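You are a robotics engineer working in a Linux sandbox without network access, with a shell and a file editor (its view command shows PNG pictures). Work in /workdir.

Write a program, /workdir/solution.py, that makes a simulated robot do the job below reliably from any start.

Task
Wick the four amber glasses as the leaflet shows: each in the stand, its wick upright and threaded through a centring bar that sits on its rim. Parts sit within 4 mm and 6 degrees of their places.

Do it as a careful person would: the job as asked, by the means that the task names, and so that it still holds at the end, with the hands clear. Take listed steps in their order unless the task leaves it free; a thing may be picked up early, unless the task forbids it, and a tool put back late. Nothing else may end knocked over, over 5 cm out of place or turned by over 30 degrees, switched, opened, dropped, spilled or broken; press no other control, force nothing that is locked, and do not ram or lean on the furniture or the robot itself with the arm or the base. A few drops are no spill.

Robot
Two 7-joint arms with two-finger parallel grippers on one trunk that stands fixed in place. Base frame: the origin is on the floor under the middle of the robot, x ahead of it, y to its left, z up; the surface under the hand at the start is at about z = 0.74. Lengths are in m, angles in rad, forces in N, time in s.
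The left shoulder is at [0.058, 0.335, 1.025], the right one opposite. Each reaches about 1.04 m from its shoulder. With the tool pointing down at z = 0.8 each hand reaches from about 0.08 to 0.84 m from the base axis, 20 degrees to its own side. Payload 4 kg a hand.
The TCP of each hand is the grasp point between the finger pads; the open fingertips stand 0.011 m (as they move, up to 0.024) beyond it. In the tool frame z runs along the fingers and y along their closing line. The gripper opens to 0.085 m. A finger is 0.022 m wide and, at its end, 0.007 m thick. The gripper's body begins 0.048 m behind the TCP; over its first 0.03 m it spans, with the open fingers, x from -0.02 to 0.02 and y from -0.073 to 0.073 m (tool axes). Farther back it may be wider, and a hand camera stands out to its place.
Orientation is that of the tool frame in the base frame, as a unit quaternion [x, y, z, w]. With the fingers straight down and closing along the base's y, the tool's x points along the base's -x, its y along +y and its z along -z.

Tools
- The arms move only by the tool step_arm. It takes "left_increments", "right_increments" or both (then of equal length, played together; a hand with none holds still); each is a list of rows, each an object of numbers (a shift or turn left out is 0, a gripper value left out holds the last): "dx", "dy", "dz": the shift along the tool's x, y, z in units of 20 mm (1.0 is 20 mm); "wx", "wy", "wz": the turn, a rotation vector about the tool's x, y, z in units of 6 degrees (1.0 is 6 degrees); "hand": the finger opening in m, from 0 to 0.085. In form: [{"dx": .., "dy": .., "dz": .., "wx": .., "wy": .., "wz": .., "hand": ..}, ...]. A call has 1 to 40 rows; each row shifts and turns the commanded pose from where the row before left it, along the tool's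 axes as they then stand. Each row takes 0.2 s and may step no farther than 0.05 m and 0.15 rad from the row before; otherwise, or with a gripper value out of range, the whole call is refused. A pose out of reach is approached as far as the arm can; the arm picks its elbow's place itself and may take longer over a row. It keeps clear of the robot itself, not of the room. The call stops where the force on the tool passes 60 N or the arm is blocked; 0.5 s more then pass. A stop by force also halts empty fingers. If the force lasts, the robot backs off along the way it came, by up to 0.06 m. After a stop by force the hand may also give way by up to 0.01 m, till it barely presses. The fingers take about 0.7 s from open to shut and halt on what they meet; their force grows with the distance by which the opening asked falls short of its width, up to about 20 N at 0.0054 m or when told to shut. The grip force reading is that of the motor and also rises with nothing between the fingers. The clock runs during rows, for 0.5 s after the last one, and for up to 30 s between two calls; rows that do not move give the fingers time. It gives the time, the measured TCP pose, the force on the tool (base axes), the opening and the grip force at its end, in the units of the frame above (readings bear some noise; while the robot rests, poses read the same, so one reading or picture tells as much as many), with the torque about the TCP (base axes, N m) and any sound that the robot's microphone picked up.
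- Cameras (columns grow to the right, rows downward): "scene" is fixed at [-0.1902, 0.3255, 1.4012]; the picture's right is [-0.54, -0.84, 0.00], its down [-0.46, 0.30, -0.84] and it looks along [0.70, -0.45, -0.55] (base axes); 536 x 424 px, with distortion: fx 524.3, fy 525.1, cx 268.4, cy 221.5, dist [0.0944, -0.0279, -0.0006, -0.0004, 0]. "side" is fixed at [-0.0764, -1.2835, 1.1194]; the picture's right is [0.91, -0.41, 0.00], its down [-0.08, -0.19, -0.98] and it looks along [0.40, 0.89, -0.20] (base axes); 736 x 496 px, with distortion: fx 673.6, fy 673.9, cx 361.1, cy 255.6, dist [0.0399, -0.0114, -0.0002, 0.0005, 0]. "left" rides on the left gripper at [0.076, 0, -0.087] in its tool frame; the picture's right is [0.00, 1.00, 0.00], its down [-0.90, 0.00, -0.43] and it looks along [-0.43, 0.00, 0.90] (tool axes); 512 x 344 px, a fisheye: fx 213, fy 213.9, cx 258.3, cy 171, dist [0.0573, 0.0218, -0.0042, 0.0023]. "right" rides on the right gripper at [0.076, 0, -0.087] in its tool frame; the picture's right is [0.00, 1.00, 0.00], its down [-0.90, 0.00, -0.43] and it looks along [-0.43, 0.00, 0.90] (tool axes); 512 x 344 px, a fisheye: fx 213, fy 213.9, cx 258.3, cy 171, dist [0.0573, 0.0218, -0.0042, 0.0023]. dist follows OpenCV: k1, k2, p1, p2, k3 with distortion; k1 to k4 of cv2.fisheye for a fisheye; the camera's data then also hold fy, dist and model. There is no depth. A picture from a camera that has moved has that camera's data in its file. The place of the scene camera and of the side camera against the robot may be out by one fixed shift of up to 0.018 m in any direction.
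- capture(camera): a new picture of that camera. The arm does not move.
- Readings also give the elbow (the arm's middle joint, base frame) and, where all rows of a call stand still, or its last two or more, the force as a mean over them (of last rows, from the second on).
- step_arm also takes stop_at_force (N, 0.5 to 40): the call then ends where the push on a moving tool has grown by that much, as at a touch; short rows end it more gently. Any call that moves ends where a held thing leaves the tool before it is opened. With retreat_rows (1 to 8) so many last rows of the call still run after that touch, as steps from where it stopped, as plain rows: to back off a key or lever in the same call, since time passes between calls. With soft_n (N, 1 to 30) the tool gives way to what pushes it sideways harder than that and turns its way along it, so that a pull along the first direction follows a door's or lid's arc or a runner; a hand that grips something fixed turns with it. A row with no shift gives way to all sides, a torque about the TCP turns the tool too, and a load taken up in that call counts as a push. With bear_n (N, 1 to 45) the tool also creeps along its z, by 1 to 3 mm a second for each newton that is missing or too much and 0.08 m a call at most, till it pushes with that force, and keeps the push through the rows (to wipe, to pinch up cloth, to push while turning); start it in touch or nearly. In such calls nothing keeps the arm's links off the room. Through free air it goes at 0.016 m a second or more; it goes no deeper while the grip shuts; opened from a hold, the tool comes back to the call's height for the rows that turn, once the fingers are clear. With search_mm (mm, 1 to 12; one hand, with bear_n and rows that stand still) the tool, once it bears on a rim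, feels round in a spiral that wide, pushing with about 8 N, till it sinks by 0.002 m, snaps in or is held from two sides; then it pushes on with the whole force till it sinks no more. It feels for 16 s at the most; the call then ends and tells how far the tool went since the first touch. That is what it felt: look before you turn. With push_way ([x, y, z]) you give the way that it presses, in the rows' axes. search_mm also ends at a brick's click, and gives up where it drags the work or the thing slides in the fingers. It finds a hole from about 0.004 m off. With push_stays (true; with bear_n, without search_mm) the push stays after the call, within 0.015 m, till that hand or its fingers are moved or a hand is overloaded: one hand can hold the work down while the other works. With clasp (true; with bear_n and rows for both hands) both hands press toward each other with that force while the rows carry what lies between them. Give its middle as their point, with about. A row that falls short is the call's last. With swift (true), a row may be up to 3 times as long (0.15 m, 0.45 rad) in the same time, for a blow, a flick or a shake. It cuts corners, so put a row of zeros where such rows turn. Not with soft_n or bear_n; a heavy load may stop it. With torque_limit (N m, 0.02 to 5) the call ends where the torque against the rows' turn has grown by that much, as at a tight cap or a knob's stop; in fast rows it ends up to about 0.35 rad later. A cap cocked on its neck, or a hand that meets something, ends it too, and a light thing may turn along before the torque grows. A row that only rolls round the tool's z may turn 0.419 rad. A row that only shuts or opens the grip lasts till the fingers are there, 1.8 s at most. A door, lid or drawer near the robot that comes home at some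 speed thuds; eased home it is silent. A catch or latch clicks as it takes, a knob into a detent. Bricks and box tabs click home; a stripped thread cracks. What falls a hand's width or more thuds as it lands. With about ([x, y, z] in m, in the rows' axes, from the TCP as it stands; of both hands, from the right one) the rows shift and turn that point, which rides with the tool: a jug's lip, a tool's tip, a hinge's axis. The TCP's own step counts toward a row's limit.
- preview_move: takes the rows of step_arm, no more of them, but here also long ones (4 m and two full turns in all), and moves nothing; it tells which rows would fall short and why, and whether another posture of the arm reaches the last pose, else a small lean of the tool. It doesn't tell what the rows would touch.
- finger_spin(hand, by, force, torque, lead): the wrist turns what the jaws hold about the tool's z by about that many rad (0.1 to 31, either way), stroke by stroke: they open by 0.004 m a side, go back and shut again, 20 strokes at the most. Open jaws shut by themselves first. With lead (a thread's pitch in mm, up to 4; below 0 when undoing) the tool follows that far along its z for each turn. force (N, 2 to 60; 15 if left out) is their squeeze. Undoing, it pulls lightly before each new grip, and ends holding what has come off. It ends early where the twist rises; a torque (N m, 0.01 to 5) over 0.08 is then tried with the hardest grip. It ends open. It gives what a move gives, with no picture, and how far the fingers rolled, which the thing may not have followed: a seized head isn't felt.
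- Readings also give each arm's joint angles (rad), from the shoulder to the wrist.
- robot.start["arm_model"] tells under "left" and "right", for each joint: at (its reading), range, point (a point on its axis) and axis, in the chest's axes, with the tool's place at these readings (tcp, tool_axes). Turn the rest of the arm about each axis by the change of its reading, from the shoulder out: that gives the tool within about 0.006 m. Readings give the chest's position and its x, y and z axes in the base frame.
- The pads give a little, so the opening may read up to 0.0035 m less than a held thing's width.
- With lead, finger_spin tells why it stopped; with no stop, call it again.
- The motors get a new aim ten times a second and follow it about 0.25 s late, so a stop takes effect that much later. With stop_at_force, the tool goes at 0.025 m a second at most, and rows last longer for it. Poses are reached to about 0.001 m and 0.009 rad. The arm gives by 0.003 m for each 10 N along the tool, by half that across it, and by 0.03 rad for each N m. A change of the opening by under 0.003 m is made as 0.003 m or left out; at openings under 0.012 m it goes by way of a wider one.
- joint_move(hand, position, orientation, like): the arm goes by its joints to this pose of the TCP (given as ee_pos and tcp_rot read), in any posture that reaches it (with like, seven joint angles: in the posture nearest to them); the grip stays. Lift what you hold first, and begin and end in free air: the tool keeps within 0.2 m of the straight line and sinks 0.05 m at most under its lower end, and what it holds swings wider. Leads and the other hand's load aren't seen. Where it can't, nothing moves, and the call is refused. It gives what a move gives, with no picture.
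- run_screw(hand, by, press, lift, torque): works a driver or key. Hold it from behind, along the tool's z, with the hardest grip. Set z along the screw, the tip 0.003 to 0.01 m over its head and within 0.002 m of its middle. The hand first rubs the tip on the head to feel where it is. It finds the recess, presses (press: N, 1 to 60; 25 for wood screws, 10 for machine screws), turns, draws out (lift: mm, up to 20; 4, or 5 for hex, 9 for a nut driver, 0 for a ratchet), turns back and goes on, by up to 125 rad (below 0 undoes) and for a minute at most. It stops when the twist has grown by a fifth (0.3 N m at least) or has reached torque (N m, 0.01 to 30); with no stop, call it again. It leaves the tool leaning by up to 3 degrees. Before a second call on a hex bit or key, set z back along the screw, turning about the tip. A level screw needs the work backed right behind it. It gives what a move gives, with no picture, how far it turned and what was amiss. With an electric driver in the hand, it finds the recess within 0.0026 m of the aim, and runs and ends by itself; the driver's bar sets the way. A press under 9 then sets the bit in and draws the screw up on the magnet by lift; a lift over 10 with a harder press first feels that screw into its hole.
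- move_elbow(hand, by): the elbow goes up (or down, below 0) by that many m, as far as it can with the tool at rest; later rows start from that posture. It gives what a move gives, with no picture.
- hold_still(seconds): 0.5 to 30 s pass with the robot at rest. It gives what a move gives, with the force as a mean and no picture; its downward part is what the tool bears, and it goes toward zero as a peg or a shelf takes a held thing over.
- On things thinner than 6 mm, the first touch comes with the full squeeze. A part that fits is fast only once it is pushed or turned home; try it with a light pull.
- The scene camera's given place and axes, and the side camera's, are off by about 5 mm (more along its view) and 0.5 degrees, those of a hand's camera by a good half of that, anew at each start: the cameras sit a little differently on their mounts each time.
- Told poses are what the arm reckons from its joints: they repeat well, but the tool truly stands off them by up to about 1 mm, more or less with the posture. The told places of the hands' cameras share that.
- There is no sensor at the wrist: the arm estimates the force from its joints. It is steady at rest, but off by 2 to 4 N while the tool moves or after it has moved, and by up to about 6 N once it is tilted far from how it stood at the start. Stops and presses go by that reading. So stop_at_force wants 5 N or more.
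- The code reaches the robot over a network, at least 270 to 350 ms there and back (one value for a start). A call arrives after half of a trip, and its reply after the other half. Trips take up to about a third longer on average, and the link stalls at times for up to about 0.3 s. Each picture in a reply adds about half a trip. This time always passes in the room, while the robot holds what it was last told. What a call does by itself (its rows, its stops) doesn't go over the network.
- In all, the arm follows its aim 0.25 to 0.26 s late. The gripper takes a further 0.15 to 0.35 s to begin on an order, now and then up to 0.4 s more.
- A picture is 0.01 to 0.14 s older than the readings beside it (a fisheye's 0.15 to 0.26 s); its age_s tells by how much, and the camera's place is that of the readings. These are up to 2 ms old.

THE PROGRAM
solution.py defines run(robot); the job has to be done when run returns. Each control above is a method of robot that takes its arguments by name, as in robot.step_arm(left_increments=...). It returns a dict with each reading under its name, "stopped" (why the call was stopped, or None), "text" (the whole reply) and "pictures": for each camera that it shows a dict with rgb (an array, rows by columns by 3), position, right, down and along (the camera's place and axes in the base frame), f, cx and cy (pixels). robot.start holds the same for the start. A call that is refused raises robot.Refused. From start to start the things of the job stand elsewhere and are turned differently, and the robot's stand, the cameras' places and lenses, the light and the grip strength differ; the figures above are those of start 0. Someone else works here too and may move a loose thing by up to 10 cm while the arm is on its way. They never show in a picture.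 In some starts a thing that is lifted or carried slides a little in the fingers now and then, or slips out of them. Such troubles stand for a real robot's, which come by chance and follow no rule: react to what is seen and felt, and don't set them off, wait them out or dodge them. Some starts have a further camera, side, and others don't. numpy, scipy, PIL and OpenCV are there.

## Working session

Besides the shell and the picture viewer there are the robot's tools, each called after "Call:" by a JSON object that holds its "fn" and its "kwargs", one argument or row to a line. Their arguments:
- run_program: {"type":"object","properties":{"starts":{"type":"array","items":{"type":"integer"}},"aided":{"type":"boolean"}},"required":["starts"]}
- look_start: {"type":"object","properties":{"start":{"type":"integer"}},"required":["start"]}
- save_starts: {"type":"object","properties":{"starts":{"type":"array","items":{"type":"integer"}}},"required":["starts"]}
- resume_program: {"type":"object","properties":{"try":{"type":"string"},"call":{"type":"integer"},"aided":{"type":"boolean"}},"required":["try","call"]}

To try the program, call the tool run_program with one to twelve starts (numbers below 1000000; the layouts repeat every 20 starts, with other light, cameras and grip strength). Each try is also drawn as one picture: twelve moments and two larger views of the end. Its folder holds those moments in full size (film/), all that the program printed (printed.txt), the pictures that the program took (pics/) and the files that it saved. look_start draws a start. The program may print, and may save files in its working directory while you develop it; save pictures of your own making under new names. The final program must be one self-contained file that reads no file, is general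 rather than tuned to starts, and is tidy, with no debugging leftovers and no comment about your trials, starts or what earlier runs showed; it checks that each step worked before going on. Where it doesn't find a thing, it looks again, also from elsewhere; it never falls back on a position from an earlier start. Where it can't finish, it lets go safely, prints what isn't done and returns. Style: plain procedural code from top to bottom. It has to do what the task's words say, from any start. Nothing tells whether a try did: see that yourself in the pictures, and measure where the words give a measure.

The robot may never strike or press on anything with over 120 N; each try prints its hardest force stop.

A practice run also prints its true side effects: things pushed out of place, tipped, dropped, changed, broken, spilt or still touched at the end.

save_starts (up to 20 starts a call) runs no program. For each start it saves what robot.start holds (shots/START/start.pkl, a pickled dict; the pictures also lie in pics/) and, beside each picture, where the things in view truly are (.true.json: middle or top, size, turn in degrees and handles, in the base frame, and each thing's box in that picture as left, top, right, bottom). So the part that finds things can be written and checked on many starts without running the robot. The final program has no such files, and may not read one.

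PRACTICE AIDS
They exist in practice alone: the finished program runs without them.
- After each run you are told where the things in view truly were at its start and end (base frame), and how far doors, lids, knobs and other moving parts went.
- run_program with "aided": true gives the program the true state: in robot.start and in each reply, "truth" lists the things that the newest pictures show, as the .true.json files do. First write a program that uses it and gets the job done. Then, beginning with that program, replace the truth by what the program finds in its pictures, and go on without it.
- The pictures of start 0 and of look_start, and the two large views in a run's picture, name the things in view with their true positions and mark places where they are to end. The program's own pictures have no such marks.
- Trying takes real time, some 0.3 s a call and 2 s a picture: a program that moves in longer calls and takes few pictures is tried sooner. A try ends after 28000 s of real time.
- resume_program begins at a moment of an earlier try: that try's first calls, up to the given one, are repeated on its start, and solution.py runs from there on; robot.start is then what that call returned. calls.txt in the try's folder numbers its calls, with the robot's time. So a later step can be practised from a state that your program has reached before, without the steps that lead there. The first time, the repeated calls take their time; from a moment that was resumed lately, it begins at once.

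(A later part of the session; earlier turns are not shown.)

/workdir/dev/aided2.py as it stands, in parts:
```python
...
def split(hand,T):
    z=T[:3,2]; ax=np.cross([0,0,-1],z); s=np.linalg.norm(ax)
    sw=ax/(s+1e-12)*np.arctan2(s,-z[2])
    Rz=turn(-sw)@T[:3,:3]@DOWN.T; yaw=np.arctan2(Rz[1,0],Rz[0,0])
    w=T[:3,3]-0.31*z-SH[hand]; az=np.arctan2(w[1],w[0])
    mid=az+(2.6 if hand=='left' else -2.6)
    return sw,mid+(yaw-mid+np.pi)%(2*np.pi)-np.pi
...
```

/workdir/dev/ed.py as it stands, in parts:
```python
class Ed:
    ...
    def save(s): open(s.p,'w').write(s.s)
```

View /tmp/s.png

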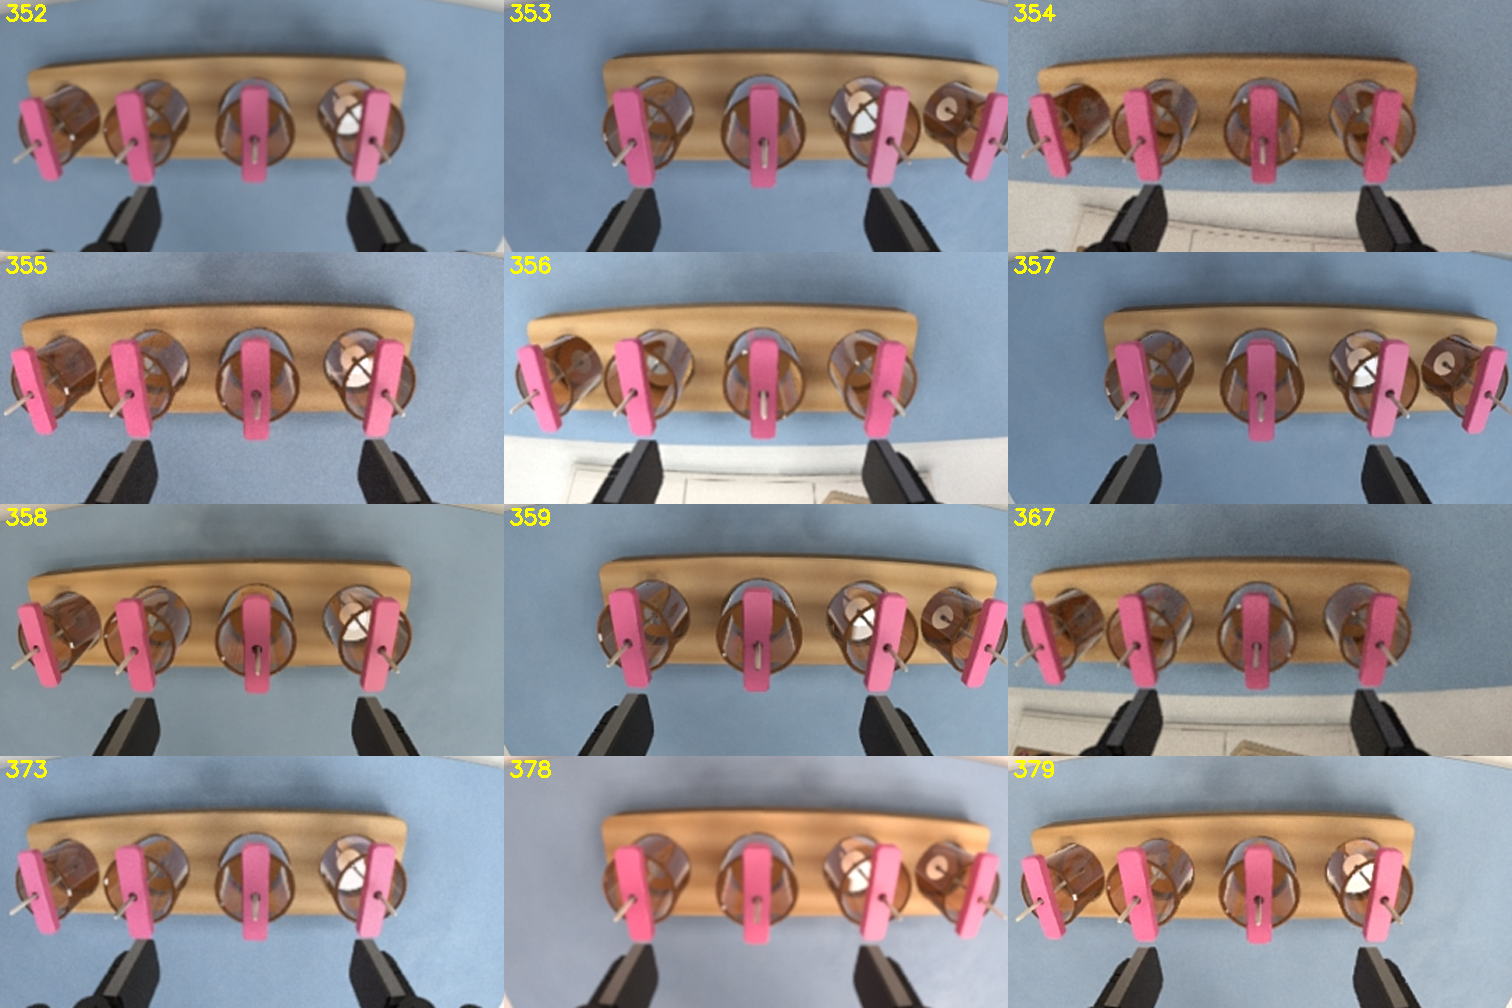

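View /workdir/runs/042_start378/film.png

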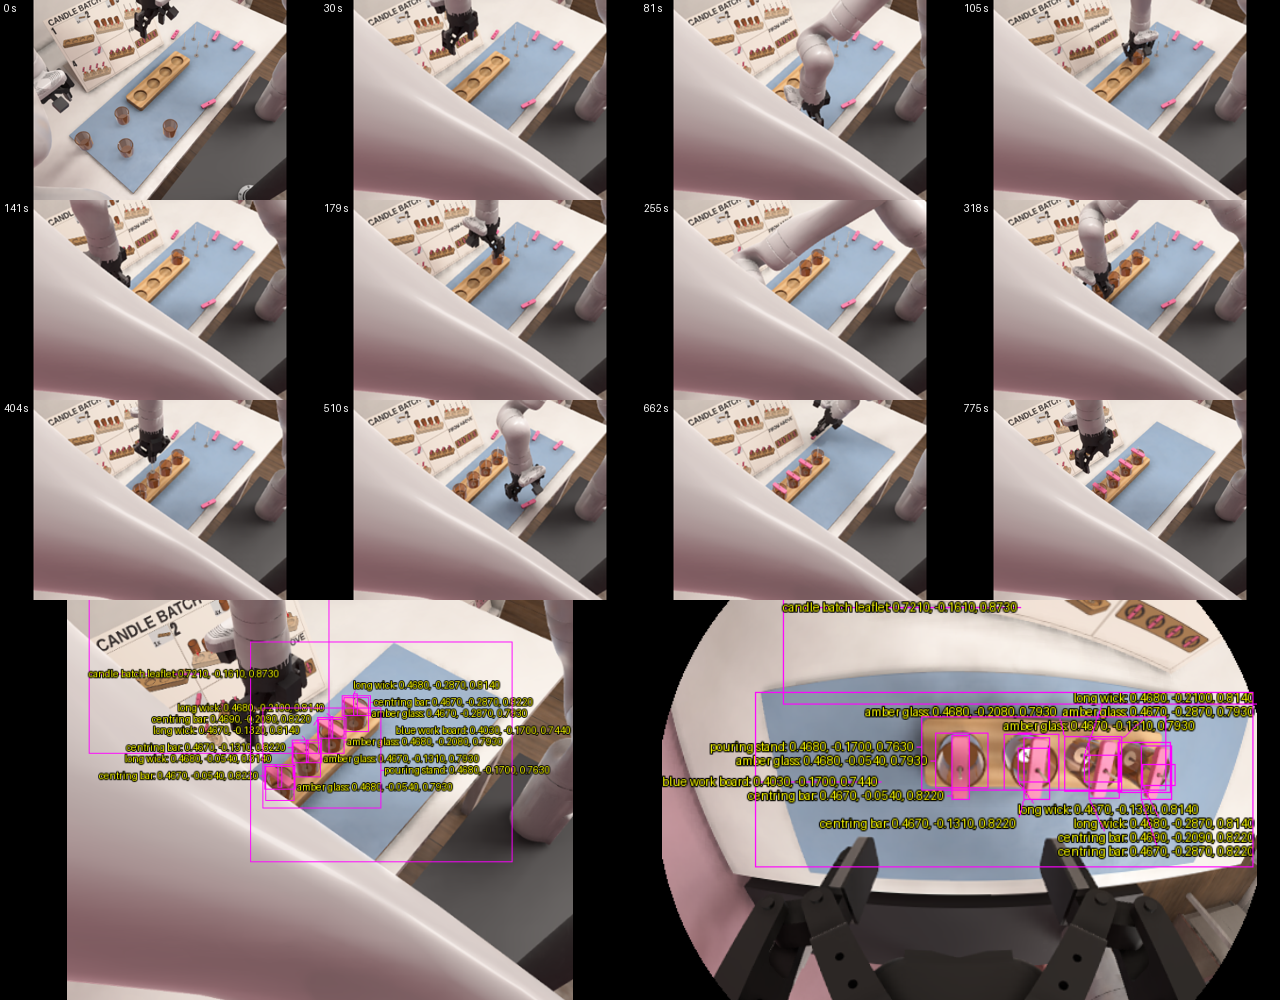

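Call:
{"fn": "run_program", "kwargs": {
  "starts": [71400,82511,93622,104733,215844,326955,438066,549177,650288,761399,872418,983513]
}}

```text
start 71400: the program ran to its end; ended at 620 s after 267 calls; force stops 0; side effects: none; picture: runs/043_start71400/film.png
truly, at the start (base frame, m): amber glass middle [0.473, 0.194, 0.777], turned -1.0 degrees; long wick middle [0.503, -0.385, 0.792], turned -90.0 degrees; centring bar middle [0.277, -0.189, 0.756], turned 134.0 degrees; amber glass middle [0.389, 0.103, 0.777], turned 70.0 degrees; long wick middle [0.503, -0.46, 0.792], turned -90.0 degrees; centring bar middle [0.418, -0.516, 0.756], turned -170.0 degrees; amber glass middle [0.329, -0.009, 0.777], turned 125.0 degrees; long wick middle [0.433, -0.385, 0.792], turned -90.0 degrees; centring bar middle [0.288, -0.247, 0.756], turned 13.0 degrees; amber glass middle [0.329, -0.107, 0.777], turned 54.0 degrees; long wick middle [0.433, -0.46, 0.792], turned -90.0 degrees; centring bar middle [0.342, -0.534, 0.756], turned -56.0 degrees; pouring stand middle [0.468, -0.17, 0.763], turned -90.0 degrees; candle batch leaflet middle [0.727, -0.193, 0.873], turned -87.0 degrees; blue work board middle [0.403, -0.17, 0.744], turned -90.0 degrees
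truly, at the end (base frame, m): amber glass middle [0.468, -0.053, 0.793], turned -46.0 degrees; long wick middle [0.467, -0.053, 0.814], turned -90.0 degrees; centring bar middle [0.467, -0.053, 0.822], turned 180.0 degrees; amber glass middle [0.467, -0.132, 0.793], turned 25.0 degrees; long wick middle [0.468, -0.288, 0.814], turned -90.0 degrees; centring bar middle [0.468, -0.209, 0.822], turned 180.0 degrees; amber glass middle [0.469, -0.21, 0.793], turned 125.0 degrees; long wick middle [0.469, -0.131, 0.814], turned 0.0 degrees; centring bar middle [0.468, -0.131, 0.822], turned 0.0 degrees; amber glass middle [0.468, -0.288, 0.793], turned 54.0 degrees; long wick middle [0.469, -0.209, 0.814], turned -90.0 degrees; centring bar middle [0.468, -0.287, 0.822], turned 0.0 degrees; pouring stand middle [0.468, -0.17, 0.763], turned -90.0 degrees; blue work board middle [0.403, -0.17, 0.744], turned -90.0 degrees; candle batch leaflet middle [0.727, -0.193, 0.873], turned -87.0 degrees
Not done: nothing

start 82511: the program ran to its end; ended at 742 s after 326 calls; force stops 0; side effects: none; picture: runs/043_start82511/film.png
truly, at the start (base frame, m): amber glass middle [0.612, 0.108, 0.777], turned -77.0 degrees; long wick middle [0.603, -0.335, 0.792], turned -90.0 degrees; centring bar middle [0.442, 0.005, 0.756], turned -91.0 degrees; amber glass middle [0.349, -0.015, 0.777], turned -129.0 degrees; long wick middle [0.603, -0.41, 0.792], turned -90.0 degrees; centring bar middle [0.376, -0.472, 0.756], turned 0.0 degrees; amber glass middle [0.482, 0.268, 0.777], turned 133.0 degrees; long wick middle [0.533, -0.335, 0.792], turned -90.0 degrees; centring bar middle [0.395, -0.165, 0.756], turned -16.0 degrees; amber glass middle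 [0.449, 0.176, 0.777], turned -17.0 degrees; long wick middle [0.533, -0.41, 0.792], turned -90.0 degrees; centring bar middle [0.608, -0.508, 0.756], turned 121.0 degrees; blue work board middle [0.503, -0.12, 0.744], turned -90.0 degrees; pouring stand middle [0.568, -0.12, 0.763], turned -90.0 degrees; candle batch leaflet middle [0.805, -0.149, 0.873], turned -82.0 degrees
truly, at the end (base frame, m): amber glass middle [0.569, -0.082, 0.793], turned -31.0 degrees; long wick middle [0.567, -0.003, 0.814], turned -90.0 degrees; centring bar middle [0.568, -0.004, 0.822], turned -180.0 degrees; amber glass middle [0.568, -0.236, 0.793], turned -133.0 degrees; long wick middle [0.567, -0.237, 0.814], turned -90.0 degrees; centring bar middle [0.568, -0.237, 0.822], turned 180.0 degrees; amber glass middle [0.567, -0.003, 0.793], turned 133.0 degrees; long wick middle [0.569, -0.082, 0.814], turned -90.0 degrees; centring bar middle [0.569, -0.081, 0.822], turned 0.0 degrees; amber glass middle [0.568, -0.159, 0.793], turned -17.0 degrees; long wick middle [0.567, -0.159, 0.814], turned -90.0 degrees; centring bar middle [0.568, -0.159, 0.822], turned 0.0 degrees; pouring stand middle [0.568, -0.12, 0.763], turned -90.0 degrees; blue work board middle [0.503, -0.12, 0.744], turned -90.0 degrees; candle batch leaflet middle [0.805, -0.149, 0.873], turned -82.0 degrees
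Looking again: stopped in row 5 (right hand): the held thing left the tool; the commanded pose is now the measured one
Not done: nothing

start 93622: the program ran to its end; ended at 619 s after 265 calls; force stops 0; side effects: none; picture: runs/043_start93622/film.png
truly, at the start (base frame, m): amber glass middle [0.577, 0.1, 0.777], turned 96.0 degrees; long wick middle [0.553, -0.385, 0.792], turned -90.0 degrees; centring bar middle [0.36, -0.111, 0.756], turned 167.0 degrees; amber glass middle [0.45, 0.229, 0.777], turned -169.0 degrees; long wick middle [0.553, -0.46, 0.792], turned -90.0 degrees; centring bar middle [0.619, -0.504, 0.752], turned -55.0 degrees; amber glass middle [0.421, -0.011, 0.777], turned 93.0 degrees; long wick middle [0.483, -0.385, 0.792], turned -90.0 degrees; centring bar middle [0.342, -0.5, 0.756], turned 98.0 degrees; amber glass middle [0.384, 0.069, 0.777], turned 5.0 degrees; long wick middle [0.483, -0.46, 0.792], turned -90.0 degrees; centring bar middle [0.423, -0.489, 0.756], turned -92.0 degrees; pouring stand middle [0.518, -0.17, 0.763], turned -90.0 degrees; blue work board middle [0.453, -0.17, 0.744], turned -90.0 degrees; candle batch leaflet middle [0.776, -0.149, 0.873], turned -95.0 degrees
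truly, at the end (base frame, m): amber glass middle [0.519, -0.131, 0.793], turned 95.0 degrees; long wick middle [0.517, -0.053, 0.814], turned -90.0 degrees; centring bar middle [0.518, -0.053, 0.822], turned 0.0 degrees; amber glass middle [0.519, -0.054, 0.793], turned -169.0 degrees; long wick middle [0.519, -0.286, 0.814], turned -75.0 degrees; centring bar middle [0.519, -0.287, 0.822], turned 179.0 degrees; amber glass middle [0.518, -0.287, 0.793], turned 93.0 degrees; long wick middle [0.518, -0.131, 0.814], turned -90.0 degrees; centring bar middle [0.518, -0.208, 0.822], turned -180.0 degrees; amber glass middle [0.518, -0.208, 0.793], turned 5.0 degrees; long wick middle [0.518, -0.208, 0.814], turned -90.0 degrees; centring bar middle [0.519, -0.132, 0.822], turned -180.0 degrees; pouring stand middle [0.518, -0.17, 0.763], turned -90.0 degrees; blue work board middle [0.453, -0.17, 0.744], turned -90.0 degrees; candle batch leaflet middle [0.776, -0.149, 0.873], turned -95.0 degrees
Not done: nothing

start 104733: the program ran to its end; ended at 768 s after 307 calls; force stops 0; side effects: none; picture: runs/043_start104733/film.png
truly, at the start (base frame, m): amber glass middle [0.492, 0.242, 0.774], turned -158.0 degrees; long wick middle [0.603, -0.385, 0.792], turned -90.0 degrees; centring bar middle [0.446, -0.511, 0.756], turned -167.0 degrees; amber glass middle [0.396, 0.041, 0.777], turned -4.0 degrees; long wick middle [0.603, -0.46, 0.792], turned -90.0 degrees; centring bar middle [0.353, -0.097, 0.753], turned 154.0 degrees; amber glass middle [0.558, 0.139, 0.777], turned 75.0 degrees; long wick middle [0.533, -0.385, 0.792], turned -90.0 degrees; centring bar middle [0.447, -0.455, 0.756], turned -44.0 degrees; amber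 glass middle [0.443, -0.042, 0.777], turned -33.0 degrees; long wick middle [0.533, -0.46, 0.792], turned -90.0 degrees; centring bar middle [0.653, -0.474, 0.756], turned -47.0 degrees; blue work board middle [0.503, -0.17, 0.744], turned -90.0 degrees; pouring stand middle [0.568, -0.17, 0.763], turned -90.0 degrees; candle batch leaflet middle [0.802, -0.204, 0.873], turned -92.0 degrees
truly, at the end (base frame, m): amber glass middle [0.569, -0.054, 0.793], turned -107.0 degrees; long wick middle [0.569, -0.053, 0.814], turned -90.0 degrees; centring bar middle [0.568, -0.287, 0.822], turned -180.0 degrees; amber glass middle [0.568, -0.208, 0.793], turned -4.0 degrees; long wick middle [0.568, -0.209, 0.814], turned -74.0 degrees; centring bar middle [0.569, -0.053, 0.822], turned -1.0 degrees; amber glass middle [0.568, -0.129, 0.793], turned 29.0 degrees; long wick middle [0.568, -0.13, 0.814], turned -103.0 degrees; centring bar middle [0.567, -0.13, 0.822], turned -180.0 degrees; amber glass middle [0.569, -0.287, 0.793], turned -33.0 degrees; long wick middle [0.568, -0.287, 0.814], turned -90.0 degrees; centring bar middle [0.568, -0.208, 0.822], turned 0.0 degrees; pouring stand middle [0.568, -0.17, 0.763], turned -90.0 degrees; blue work board middle [0.503, -0.17, 0.744], turned -90.0 degrees; candle batch leaflet middle [0.802, -0.204, 0.873], turned -92.0 degrees
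Looking again: stopped in row 5 (right hand): the held thing left the tool; the commanded pose is now the measured one
Not done: nothing

start 215844: the program ran to its end; ended at 624 s after 270 calls; force stops 0; side effects: none; picture: runs/043_start215844/film.png
truly, at the start (base frame, m): amber glass middle [0.46, 0.215, 0.777], turned -177.0 degrees; long wick middle [0.553, -0.335, 0.792], turned -90.0 degrees; centring bar middle [0.409, -0.207, 0.756], turned -144.0 degrees; amber glass middle [0.553, 0.267, 0.777], turned -52.0 degrees; long wick middle [0.553, -0.41, 0.792], turned -90.0 degrees; centring bar middle [0.4, -0.144, 0.756], turned 158.0 degrees; amber glass middle [0.418, 0.124, 0.777], turned 139.0 degrees; long wick middle [0.483, -0.335, 0.792], turned -90.0 degrees; centring bar middle [0.359, -0.083, 0.756], turned 165.0 degrees; amber glass middle [0.537, 0.175, 0.777], turned -18.0 degrees; long wick middle [0.483, -0.41, 0.792], turned -90.0 degrees; centring bar middle [0.418, -0.451, 0.756], turned -68.0 degrees; pouring stand middle [0.518, -0.12, 0.763], turned -90.0 degrees; blue work board middle [0.453, -0.12, 0.744], turned -90.0 degrees; candle batch leaflet middle [0.758, -0.073, 0.873], turned -88.0 degrees
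truly, at the end (base frame, m): amber glass middle [0.518, -0.08, 0.793], turned 138.0 degrees; long wick middle [0.517, -0.081, 0.814], turned -60.0 degrees; centring bar middle [0.517, -0.158, 0.822], turned 0.0 degrees; amber glass middle [0.518, -0.004, 0.793], turned -37.0 degrees; long wick middle [0.518, -0.236, 0.814], turned -90.0 degrees; centring bar middle [0.518, -0.08, 0.822], turned 0.0 degrees; amber glass middle [0.517, -0.237, 0.793], turned 139.0 degrees; long wick middle [0.518, -0.004, 0.814], turned -90.0 degrees; centring bar middle [0.518, -0.004, 0.822], turned 180.0 degrees; amber glass middle [0.518, -0.16, 0.793], turned -20.0 degrees; long wick middle [0.517, -0.159, 0.814], turned -90.0 degrees; centring bar middle [0.518, -0.236, 0.822], turned -180.0 degrees; pouring stand middle [0.518, -0.12, 0.763], turned -90.0 degrees; blue work board middle [0.453, -0.12, 0.744], turned -90.0 degrees; candle batch leaflet middle [0.758, -0.073, 0.873], turned -88.0 degrees
Not done: nothing

start 326955: the program ran to its end; ended at 718 s after 303 calls; force stops 0; side effects: none; picture: runs/043_start326955/film.png
truly, at the start (base frame, m): amber glass middle [0.556, 0.189, 0.777], turned 73.0 degrees; long wick middle [0.503, -0.385, 0.792], turned -90.0 degrees; centring bar middle [0.314, -0.033, 0.756], turned -65.0 degrees; amber glass middle [0.504, 0.105, 0.777], turned 127.0 degrees; long wick middle [0.503, -0.46, 0.792], turned -90.0 degrees; centring bar middle [0.332, -0.537, 0.756], turned 155.0 degrees; amber glass middle [0.384, -0.011, 0.777], turned 97.0 degrees; long wick middle [0.433, -0.385, 0.792], turned -90.0 degrees; centring bar middle [0.56, -0.527, 0.756], turned -75.0 degrees; amber glass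 middle [0.309, 0.1, 0.777], turned -102.0 degrees; long wick middle [0.433, -0.46, 0.792], turned -90.0 degrees; centring bar middle [0.248, -0.408, 0.756], turned 86.0 degrees; pouring stand middle [0.468, -0.17, 0.763], turned -90.0 degrees; blue work board middle [0.403, -0.17, 0.744], turned -90.0 degrees; candle batch leaflet middle [0.709, -0.089, 0.873], turned -97.0 degrees
truly, at the end (base frame, m): amber glass middle [0.468, -0.053, 0.793], turned 84.0 degrees; long wick middle [0.469, -0.053, 0.814], turned -105.0 degrees; centring bar middle [0.469, -0.053, 0.822], turned -180.0 degrees; amber glass middle [0.468, -0.209, 0.793], turned 130.0 degrees; long wick middle [0.468, -0.209, 0.814], turned -75.0 degrees; centring bar middle [0.468, -0.131, 0.822], turned -180.0 degrees; amber glass middle [0.467, -0.286, 0.793], turned 97.0 degrees; long wick middle [0.468, -0.131, 0.814], turned -85.0 degrees; centring bar middle [0.468, -0.208, 0.822], turned 180.0 degrees; amber glass middle [0.468, -0.131, 0.793], turned -57.0 degrees; long wick middle [0.467, -0.286, 0.814], turned -90.0 degrees; centring bar middle [0.467, -0.287, 0.822], turned 0.0 degrees; pouring stand middle [0.468, -0.17, 0.763], turned -90.0 degrees; blue work board middle [0.403, -0.17, 0.744], turned -90.0 degrees; candle batch leaflet middle [0.709, -0.089, 0.873], turned -97.0 degrees
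Looking again: stopped in row 5 (right hand): the held thing left the tool; the commanded pose is now the measured one
Not done: nothing

start 438066: the program ran to its end; ended at 636 s after 274 calls; force stops 0; side effects: none; picture: runs/043_start438066/film.png
truly, at the start (base frame, m): amber glass middle [0.314, -0.169, 0.777], turned -108.0 degrees; long wick middle [0.503, -0.385, 0.792], turned -90.0 degrees; centring bar middle [0.366, -0.401, 0.756], turned -99.0 degrees; amber glass middle [0.418, 0.215, 0.777], turned 18.0 degrees; long wick middle [0.503, -0.46, 0.792], turned -90.0 degrees; centring bar middle [0.272, -0.366, 0.756], turned 19.0 degrees; amber glass middle [0.47, 0.054, 0.777], turned 71.0 degrees; long wick middle [0.433, -0.385, 0.792], turned -90.0 degrees; centring bar middle [0.561, -0.535, 0.756], turned 95.0 degrees; amber glass middle [0.337, 0.084, 0.777], turned 18.0 degrees; long wick middle [0.433, -0.46, 0.792], turned -90.0 degrees; centring bar middle [0.311, -0.466, 0.756], turned -128.0 degrees; pouring stand middle [0.468, -0.17, 0.763], turned -90.0 degrees; blue work board middle [0.403, -0.17, 0.744], turned -90.0 degrees; candle batch leaflet middle [0.711, -0.221, 0.873], turned -81.0 degrees
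truly, at the end (base frame, m): amber glass middle [0.468, -0.286, 0.793], turned -107.0 degrees; long wick middle [0.47, -0.131, 0.814], turned -60.0 degrees; centring bar middle [0.468, -0.051, 0.822], turned 180.0 degrees; amber glass middle [0.468, -0.053, 0.793], turned 18.0 degrees; long wick middle [0.468, -0.21, 0.814], turned -90.0 degrees; centring bar middle [0.468, -0.21, 0.822], turned -180.0 degrees; amber glass middle [0.469, -0.21, 0.793], turned 71.0 degrees; long wick middle [0.469, -0.052, 0.814], turned -90.0 degrees; centring bar middle [0.469, -0.286, 0.822], turned 180.0 degrees; amber glass middle [0.468, -0.131, 0.793], turned 62.0 degrees; long wick middle [0.469, -0.286, 0.814], turned -75.0 degrees; centring bar middle [0.469, -0.131, 0.822], turned -180.0 degrees; pouring stand middle [0.468, -0.17, 0.763], turned -90.0 degrees; blue work board middle [0.403, -0.17, 0.744], turned -90.0 degrees; candle batch leaflet middle [0.711, -0.221, 0.873], turned -81.0 degrees
Not done: nothing

start 549177: the program ran to its end; ended at 616 s after 263 calls; force stops 0; side effects: none; picture: runs/043_start549177/film.png
truly, at the start (base frame, m): amber glass middle [0.519, 0.225, 0.777], turned 161.0 degrees; long wick middle [0.603, -0.385, 0.792], turned -90.0 degrees; centring bar middle [0.412, -0.475, 0.756], turned -7.0 degrees; amber glass middle [0.481, -0.094, 0.777], turned -88.0 degrees; long wick middle [0.603, -0.46, 0.792], turned -90.0 degrees; centring bar middle [0.411, -0.372, 0.756], turned -22.0 degrees; amber glass middle [0.416, 0.17, 0.777], turned -84.0 degrees; long wick middle [0.533, -0.385, 0.792], turned -90.0 degrees; centring bar middle [0.472, -0.217, 0.756], turned 132.0 degrees; amber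 glass middle [0.362, -0.042, 0.777], turned -4.0 degrees; long wick middle [0.533, -0.46, 0.792], turned -90.0 degrees; centring bar middle [0.445, -0.432, 0.756], turned -19.0 degrees; blue work board middle [0.503, -0.17, 0.744], turned -90.0 degrees; pouring stand middle [0.568, -0.17, 0.763], turned -90.0 degrees
truly, at the end (base frame, m): amber glass middle [0.568, -0.052, 0.793], turned 70.0 degrees; long wick middle [0.568, -0.131, 0.814], turned -90.0 degrees; centring bar middle [0.569, -0.286, 0.822], turned 0.0 degrees; amber glass middle [0.569, -0.286, 0.793], turned -88.0 degrees; long wick middle [0.568, -0.209, 0.814], turned -90.0 degrees; centring bar middle [0.569, -0.13, 0.822], turned 0.0 degrees; amber glass middle [0.569, -0.131, 0.793], turned -39.0 degrees; long wick middle [0.569, -0.053, 0.814], turned -105.0 degrees; centring bar middle [0.569, -0.052, 0.822], turned -180.0 degrees; amber glass middle [0.568, -0.209, 0.793], turned -5.0 degrees; long wick middle [0.568, -0.287, 0.814], turned -90.0 degrees; centring bar middle [0.568, -0.21, 0.822], turned -180.0 degrees; pouring stand middle [0.568, -0.17, 0.763], turned -90.0 degrees; blue work board middle [0.503, -0.17, 0.744], turned -90.0 degrees; candle batch leaflet middle [0.807, -0.168, 0.873], turned -95.0 degrees
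Not done: nothing

start 650288: the program ran to its end; ended at 680 s after 299 calls; force stops 0; side effects: none; picture: runs/043_start650288/film.png
truly, at the start (base frame, m): amber glass middle [0.299, 0.137, 0.777], turned -29.0 degrees; long wick middle [0.503, -0.385, 0.792], turned -90.0 degrees; centring bar middle [0.276, -0.27, 0.756], turned -168.0 degrees; amber glass middle [0.431, 0.193, 0.777], turned -152.0 degrees; long wick middle [0.503, -0.46, 0.792], turned -90.0 degrees; centring bar middle [0.266, -0.07, 0.756], turned 157.0 degrees; amber glass middle [0.299, -0.003, 0.777], turned 170.0 degrees; long wick middle [0.433, -0.385, 0.792], turned -90.0 degrees; centring bar middle [0.297, -0.406, 0.756], turned 24.0 degrees; amber glass middle [0.347, -0.113, 0.777], turned -54.0 degrees; long wick middle [0.433, -0.46, 0.792], turned -90.0 degrees; centring bar middle [0.322, -0.554, 0.756], turned -113.0 degrees; pouring stand middle [0.468, -0.17, 0.763], turned -90.0 degrees; blue work board middle [0.403, -0.17, 0.744], turned -90.0 degrees; candle batch leaflet middle [0.688, -0.13, 0.873], turned -90.0 degrees
truly, at the end (base frame, m): amber glass middle [0.468, -0.13, 0.793], turned -73.0 degrees; long wick middle [0.467, -0.052, 0.814], turned -90.0 degrees; centring bar middle [0.469, -0.13, 0.822], turned -180.0 degrees; amber glass middle [0.468, -0.053, 0.793], turned 168.0 degrees; long wick middle [0.469, -0.286, 0.814], turned -75.0 degrees; centring bar middle [0.467, -0.053, 0.822], turned 180.0 degrees; amber glass middle [0.468, -0.209, 0.793], turned 170.0 degrees; long wick middle [0.468, -0.131, 0.814], turned -90.0 degrees; centring bar middle [0.468, -0.209, 0.822], turned 0.0 degrees; amber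 glass middle [0.469, -0.287, 0.793], turned -54.0 degrees; long wick middle [0.469, -0.209, 0.814], turned -90.0 degrees; centring bar middle [0.469, -0.287, 0.822], turned 180.0 degrees; pouring stand middle [0.468, -0.17, 0.763], turned -90.0 degrees; blue work board middle [0.403, -0.17, 0.744], turned -90.0 degrees; candle batch leaflet middle [0.688, -0.13, 0.873], turned -90.0 degrees
Looking again: a glass is not where it was seen
Not done: nothing

start 761399: the program ran to its end; ended at 656 s after 276 calls; force stops 0; side effects: none; picture: runs/043_start761399/film.png
truly, at the start (base frame, m): amber glass middle [0.539, 0.092, 0.777], turned -72.0 degrees; long wick middle [0.503, -0.385, 0.792], turned -90.0 degrees; centring bar middle [0.206, -0.343, 0.747], turned 103.0 degrees; amber glass middle [0.332, -0.162, 0.777], turned -75.0 degrees; long wick middle [0.503, -0.46, 0.792], turned -90.0 degrees; centring bar middle [0.249, -0.077, 0.756], turned 100.0 degrees; amber glass middle [0.485, 0.204, 0.777], turned -93.0 degrees; long wick middle [0.433, -0.385, 0.792], turned -90.0 degrees; centring bar middle [0.371, -0.258, 0.756], turned -157.0 degrees; amber glass middle [0.337, 0.097, 0.777], turned -158.0 degrees; long wick middle [0.433, -0.46, 0.792], turned -90.0 degrees; centring bar middle [0.26, -0.524, 0.756], turned -87.0 degrees; pouring stand middle [0.468, -0.17, 0.763], turned -90.0 degrees; candle batch leaflet middle [0.704, -0.174, 0.873], turned -87.0 degrees; blue work board middle [0.403, -0.17, 0.744], turned -90.0 degrees
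truly, at the end (base frame, m): amber glass middle [0.468, -0.208, 0.793], turned -71.0 degrees; long wick middle [0.467, -0.131, 0.814], turned -90.0 degrees; centring bar middle [0.468, -0.289, 0.822], turned -180.0 degrees; amber glass middle [0.469, -0.287, 0.793], turned -75.0 degrees; long wick middle [0.469, -0.288, 0.814], turned -65.0 degrees; centring bar middle [0.467, -0.13, 0.822], turned 180.0 degrees; amber glass middle [0.468, -0.054, 0.793], turned -138.0 degrees; long wick middle [0.468, -0.053, 0.814], turned -90.0 degrees; centring bar middle [0.469, -0.053, 0.822], turned 180.0 degrees; amber glass middle [0.467, -0.131, 0.793], turned 157.0 degrees; long wick middle [0.469, -0.209, 0.814], turned -89.0 degrees; centring bar middle [0.469, -0.208, 0.822], turned 2.0 degrees; pouring stand middle [0.468, -0.17, 0.763], turned -90.0 degrees; blue work board middle [0.403, -0.17, 0.744], turned -90.0 degrees; candle batch leaflet middle [0.704, -0.174, 0.873], turned -87.0 degrees
Not done: nothing

start 872418: the program ran to its end; ended at 678 s after 283 calls; force stops 0; side effects: none; picture: runs/043_start872418/film.png
truly, at the start (base frame, m): amber glass middle [0.356, 0.141, 0.777], turned -37.0 degrees; long wick middle [0.503, -0.385, 0.792], turned -90.0 degrees; centring bar middle [0.246, -0.202, 0.756], turned -110.0 degrees; amber glass middle [0.287, -0.013, 0.777], turned -103.0 degrees; long wick middle [0.503, -0.46, 0.792], turned -90.0 degrees; centring bar middle [0.32, -0.546, 0.756], turned 88.0 degrees; amber glass middle [0.455, 0.058, 0.777], turned 1.0 degrees; long wick middle [0.433, -0.385, 0.792], turned -90.0 degrees; centring bar middle [0.431, -0.535, 0.756], turned 101.0 degrees; amber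 glass middle [0.486, 0.214, 0.777], turned 48.0 degrees; long wick middle [0.433, -0.46, 0.792], turned -90.0 degrees; centring bar middle [0.592, -0.433, 0.747], turned 102.0 degrees; pouring stand middle [0.468, -0.17, 0.763], turned -90.0 degrees; blue work board middle [0.403, -0.17, 0.744], turned -90.0 degrees; candle batch leaflet middle [0.721, -0.162, 0.873], turned -99.0 degrees
truly, at the end (base frame, m): amber glass middle [0.468, -0.131, 0.793], turned 8.0 degrees; long wick middle [0.466, -0.053, 0.814], turned -92.0 degrees; centring bar middle [0.466, -0.053, 0.822], turned -2.0 degrees; amber glass middle [0.468, -0.287, 0.793], turned -104.0 degrees; long wick middle [0.469, -0.287, 0.814], turned -90.0 degrees; centring bar middle [0.468, -0.209, 0.822], turned 179.0 degrees; amber glass middle [0.468, -0.208, 0.793], turned 1.0 degrees; long wick middle [0.468, -0.132, 0.814], turned -60.0 degrees; centring bar middle [0.468, -0.132, 0.822], turned 180.0 degrees; amber glass middle [0.467, -0.054, 0.793], turned 90.0 degrees; long wick middle [0.468, -0.209, 0.814], turned -90.0 degrees; centring bar middle [0.469, -0.287, 0.822], turned -1.0 degrees; pouring stand middle [0.468, -0.17, 0.763], turned -90.0 degrees; blue work board middle [0.403, -0.17, 0.744], turned -90.0 degrees; candle batch leaflet middle [0.721, -0.162, 0.873], turned -99.0 degrees
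Not done: nothing

start 983513: the program ran to its end; ended at 640 s after 266 calls; force stops 0; side effects: none; picture: runs/043_start983513/film.png
truly, at the start (base frame, m): amber glass middle [0.492, 0.242, 0.774], turned -158.0 degrees; long wick middle [0.603, -0.385, 0.792], turned -90.0 degrees; centring bar middle [0.446, -0.511, 0.756], turned -167.0 degrees; amber glass middle [0.396, 0.041, 0.777], turned -4.0 degrees; long wick middle [0.603, -0.46, 0.792], turned -90.0 degrees; centring bar middle [0.353, -0.097, 0.753], turned 154.0 degrees; amber glass middle [0.558, 0.139, 0.777], turned 75.0 degrees; long wick middle [0.533, -0.385, 0.792], turned -90.0 degrees; centring bar middle [0.447, -0.455, 0.756], turned -44.0 degrees; amber glass middle [0.443, -0.042, 0.777], turned -33.0 degrees; long wick middle [0.533, -0.46, 0.792], turned -90.0 degrees; centring bar middle [0.653, -0.474, 0.756], turned -47.0 degrees; pouring stand middle [0.568, -0.17, 0.763], turned -90.0 degrees; blue work board middle [0.503, -0.17, 0.744], turned -90.0 degrees; candle batch leaflet middle [0.802, -0.204, 0.873], turned -92.0 degrees
truly, at the end (base frame, m): amber glass middle [0.569, -0.053, 0.793], turned -114.0 degrees; long wick middle [0.568, -0.053, 0.814], turned -90.0 degrees; centring bar middle [0.568, -0.21, 0.822], turned 180.0 degrees; amber glass middle [0.568, -0.21, 0.793], turned -5.0 degrees; long wick middle [0.569, -0.287, 0.814], turned -112.0 degrees; centring bar middle [0.568, -0.052, 0.822], turned -180.0 degrees; amber glass middle [0.567, -0.131, 0.793], turned 30.0 degrees; long wick middle [0.567, -0.131, 0.814], turned -60.0 degrees; centring bar middle [0.568, -0.131, 0.822], turned 0.0 degrees; amber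 glass middle [0.569, -0.287, 0.793], turned -30.0 degrees; long wick middle [0.568, -0.209, 0.814], turned -90.0 degrees; centring bar middle [0.57, -0.286, 0.822], turned -178.0 degrees; pouring stand middle [0.568, -0.17, 0.763], turned -90.0 degrees; blue work board middle [0.503, -0.17, 0.744], turned -90.0 degrees; candle batch leaflet middle [0.802, -0.204, 0.873], turned -92.0 degrees
Not done: nothing
```

```bash
cd /workdir && cmp solution.py dev/final_v30.py && echo same && wc -l solution.py && python -m py_compile solution.py && echo compiles && ls runs | tail -40 && grep -n -i -E "truth|open\(|pickle|imwrite|np\.save|np\.load|TODO|debug" solution.py
```

```text
same
1202 solution.py
compiles
040_start314
040_start318
040_start338
040_start339
041_start340
041_start341
041_start342
041_start343
041_start344
041_start345
041_start346
041_start347
041_start348
041_start349
041_start350
041_start351
042_start352
042_start353
042_start354
042_start355
042_start356
042_start357
042_start358
042_start359
042_start367
042_start373
042_start378
042_start379
043_start104733
043_start215844
043_start326955
043_start438066
043_start549177
043_start650288
043_start71400
043_start761399
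043_start82511
043_start872418
043_start93622
043_start983513
```

```bash
cd /workdir && ls runs/043_start71400 runs/043_start71400/pics | head -80; tail -15 runs/043_start71400/printed.txt; for d in runs/041_* runs/042_* runs/043_*; do echo "$d: $(tail -1 $d/printed.txt)"; done
```

```text
runs/043_start71400:
calls.txt
film
film.png
pics
printed.txt
solution.py

runs/043_start71400/pics:
000_left.json
000_left.png
000_right.json
000_right.png
000_scene.json
000_scene.png
000_side.json
000_side.png
007_right.json
007_right.png
010_right.json
010_right.png
012_right.json
012_right.png
015_right.json
015_right.png
017_right.json
017_right.png
020_right.json
020_right.png
023_right.json
023_right.png
027_right.json
027_right.png
029_right.json
029_right.png
032_right.json
032_right.png
034_right.json
034_right.png
037_right.json
037_right.png
039_right.json
039_right.png
048_right.json
048_right.png
056_right.json
056_right.png
058_right.json
058_right.png
061_right.json
061_right.png
063_right.json
063_right.png
071_right.json
071_right.png
078_right.json
078_right.png
081_right.json
081_right.png
083_right.json
083_right.png
087_right.json
087_right.png
094_right.json
094_right.png
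101_right.json
101_right.png
105_right.json
105_right.png
108_right.json
108_right.png
110_right.json
110_right.png
117_right.json
117_right.png
124_right.json
124_right.png
126_right.json
126_right.png
129_right.json
Not done: nothing
runs/041_start340: Not done: nothing
runs/041_start341: Not done: nothing
runs/041_start342: Not done: nothing
runs/041_start343: Not done: nothing
runs/041_start344: Not done: nothing
runs/041_start345: Not done: nothing
runs/041_start346: Not done: nothing
runs/041_start347: Not done: nothing
runs/041_start348: Not done: nothing
runs/041_start349: Not done: nothing
runs/041_start350: Not done: nothing
runs/041_start351: Not done: nothing
runs/042_start352: Not done: nothing
runs/042_start353: Not done: nothing
runs/042_start354: Not done: nothing
runs/042_start355: Not done: nothing
runs/042_start356: Not done: nothing
runs/042_start357: Not done: nothing
runs/042_start358: Not done: nothing
runs/042_start359: Not done: nothing
runs/042_start367: Not done: nothing
runs/042_start373: Not done: nothing
runs/042_start378: Not done: nothing
runs/042_start379: Not done: nothing
runs/043_start104733: Not done: nothing
runs/043_start215844: Not done: nothing
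runs/043_start326955: Not done: nothing
runs/043_start438066: Not done: nothing
runs/043_start549177: Not done: nothing
runs/043_start650288: Not done: nothing
runs/043_start71400: Not done: nothing
runs/043_start761399: Not done: nothing
runs/043_start82511: Not done: nothing
runs/043_start872418: Not done: nothing
runs/043_start93622: Not done: nothing
runs/043_start983513: Not done: nothing
```

```bash
cd /workdir && ls runs/043_start71400/film; python - <<'E'
import glob
from PIL import Image, ImageDraw
for tag in ('041','043'):
    ds=sorted(glob.glob(f'runs/{tag}_*'))
    W,H=512,344
    M=Image.new('RGB',(W*4,H*3))
    for i,d in enumerate(ds):
        p=sorted(glob.glob(d+'/pics/*_right.png'))[-1]
        im=Image.open(p).convert('RGB')
        ImageDraw.Draw(im).text((4,4),d.split('/')[-1],fill=(255,0,0))
        M.paste(im,((i%4)*W,(i//4)*H))
    M.save(f'/tmp/last_{tag}.png')
E
```

```text
00_0s.png
01_30s.png
02_54s.png
03_89s.png
04_122s.png
05_160s.png
06_202s.png
07_263s.png
08_330s.png
09_409s.png
10_508s.png
11_620s.png
```

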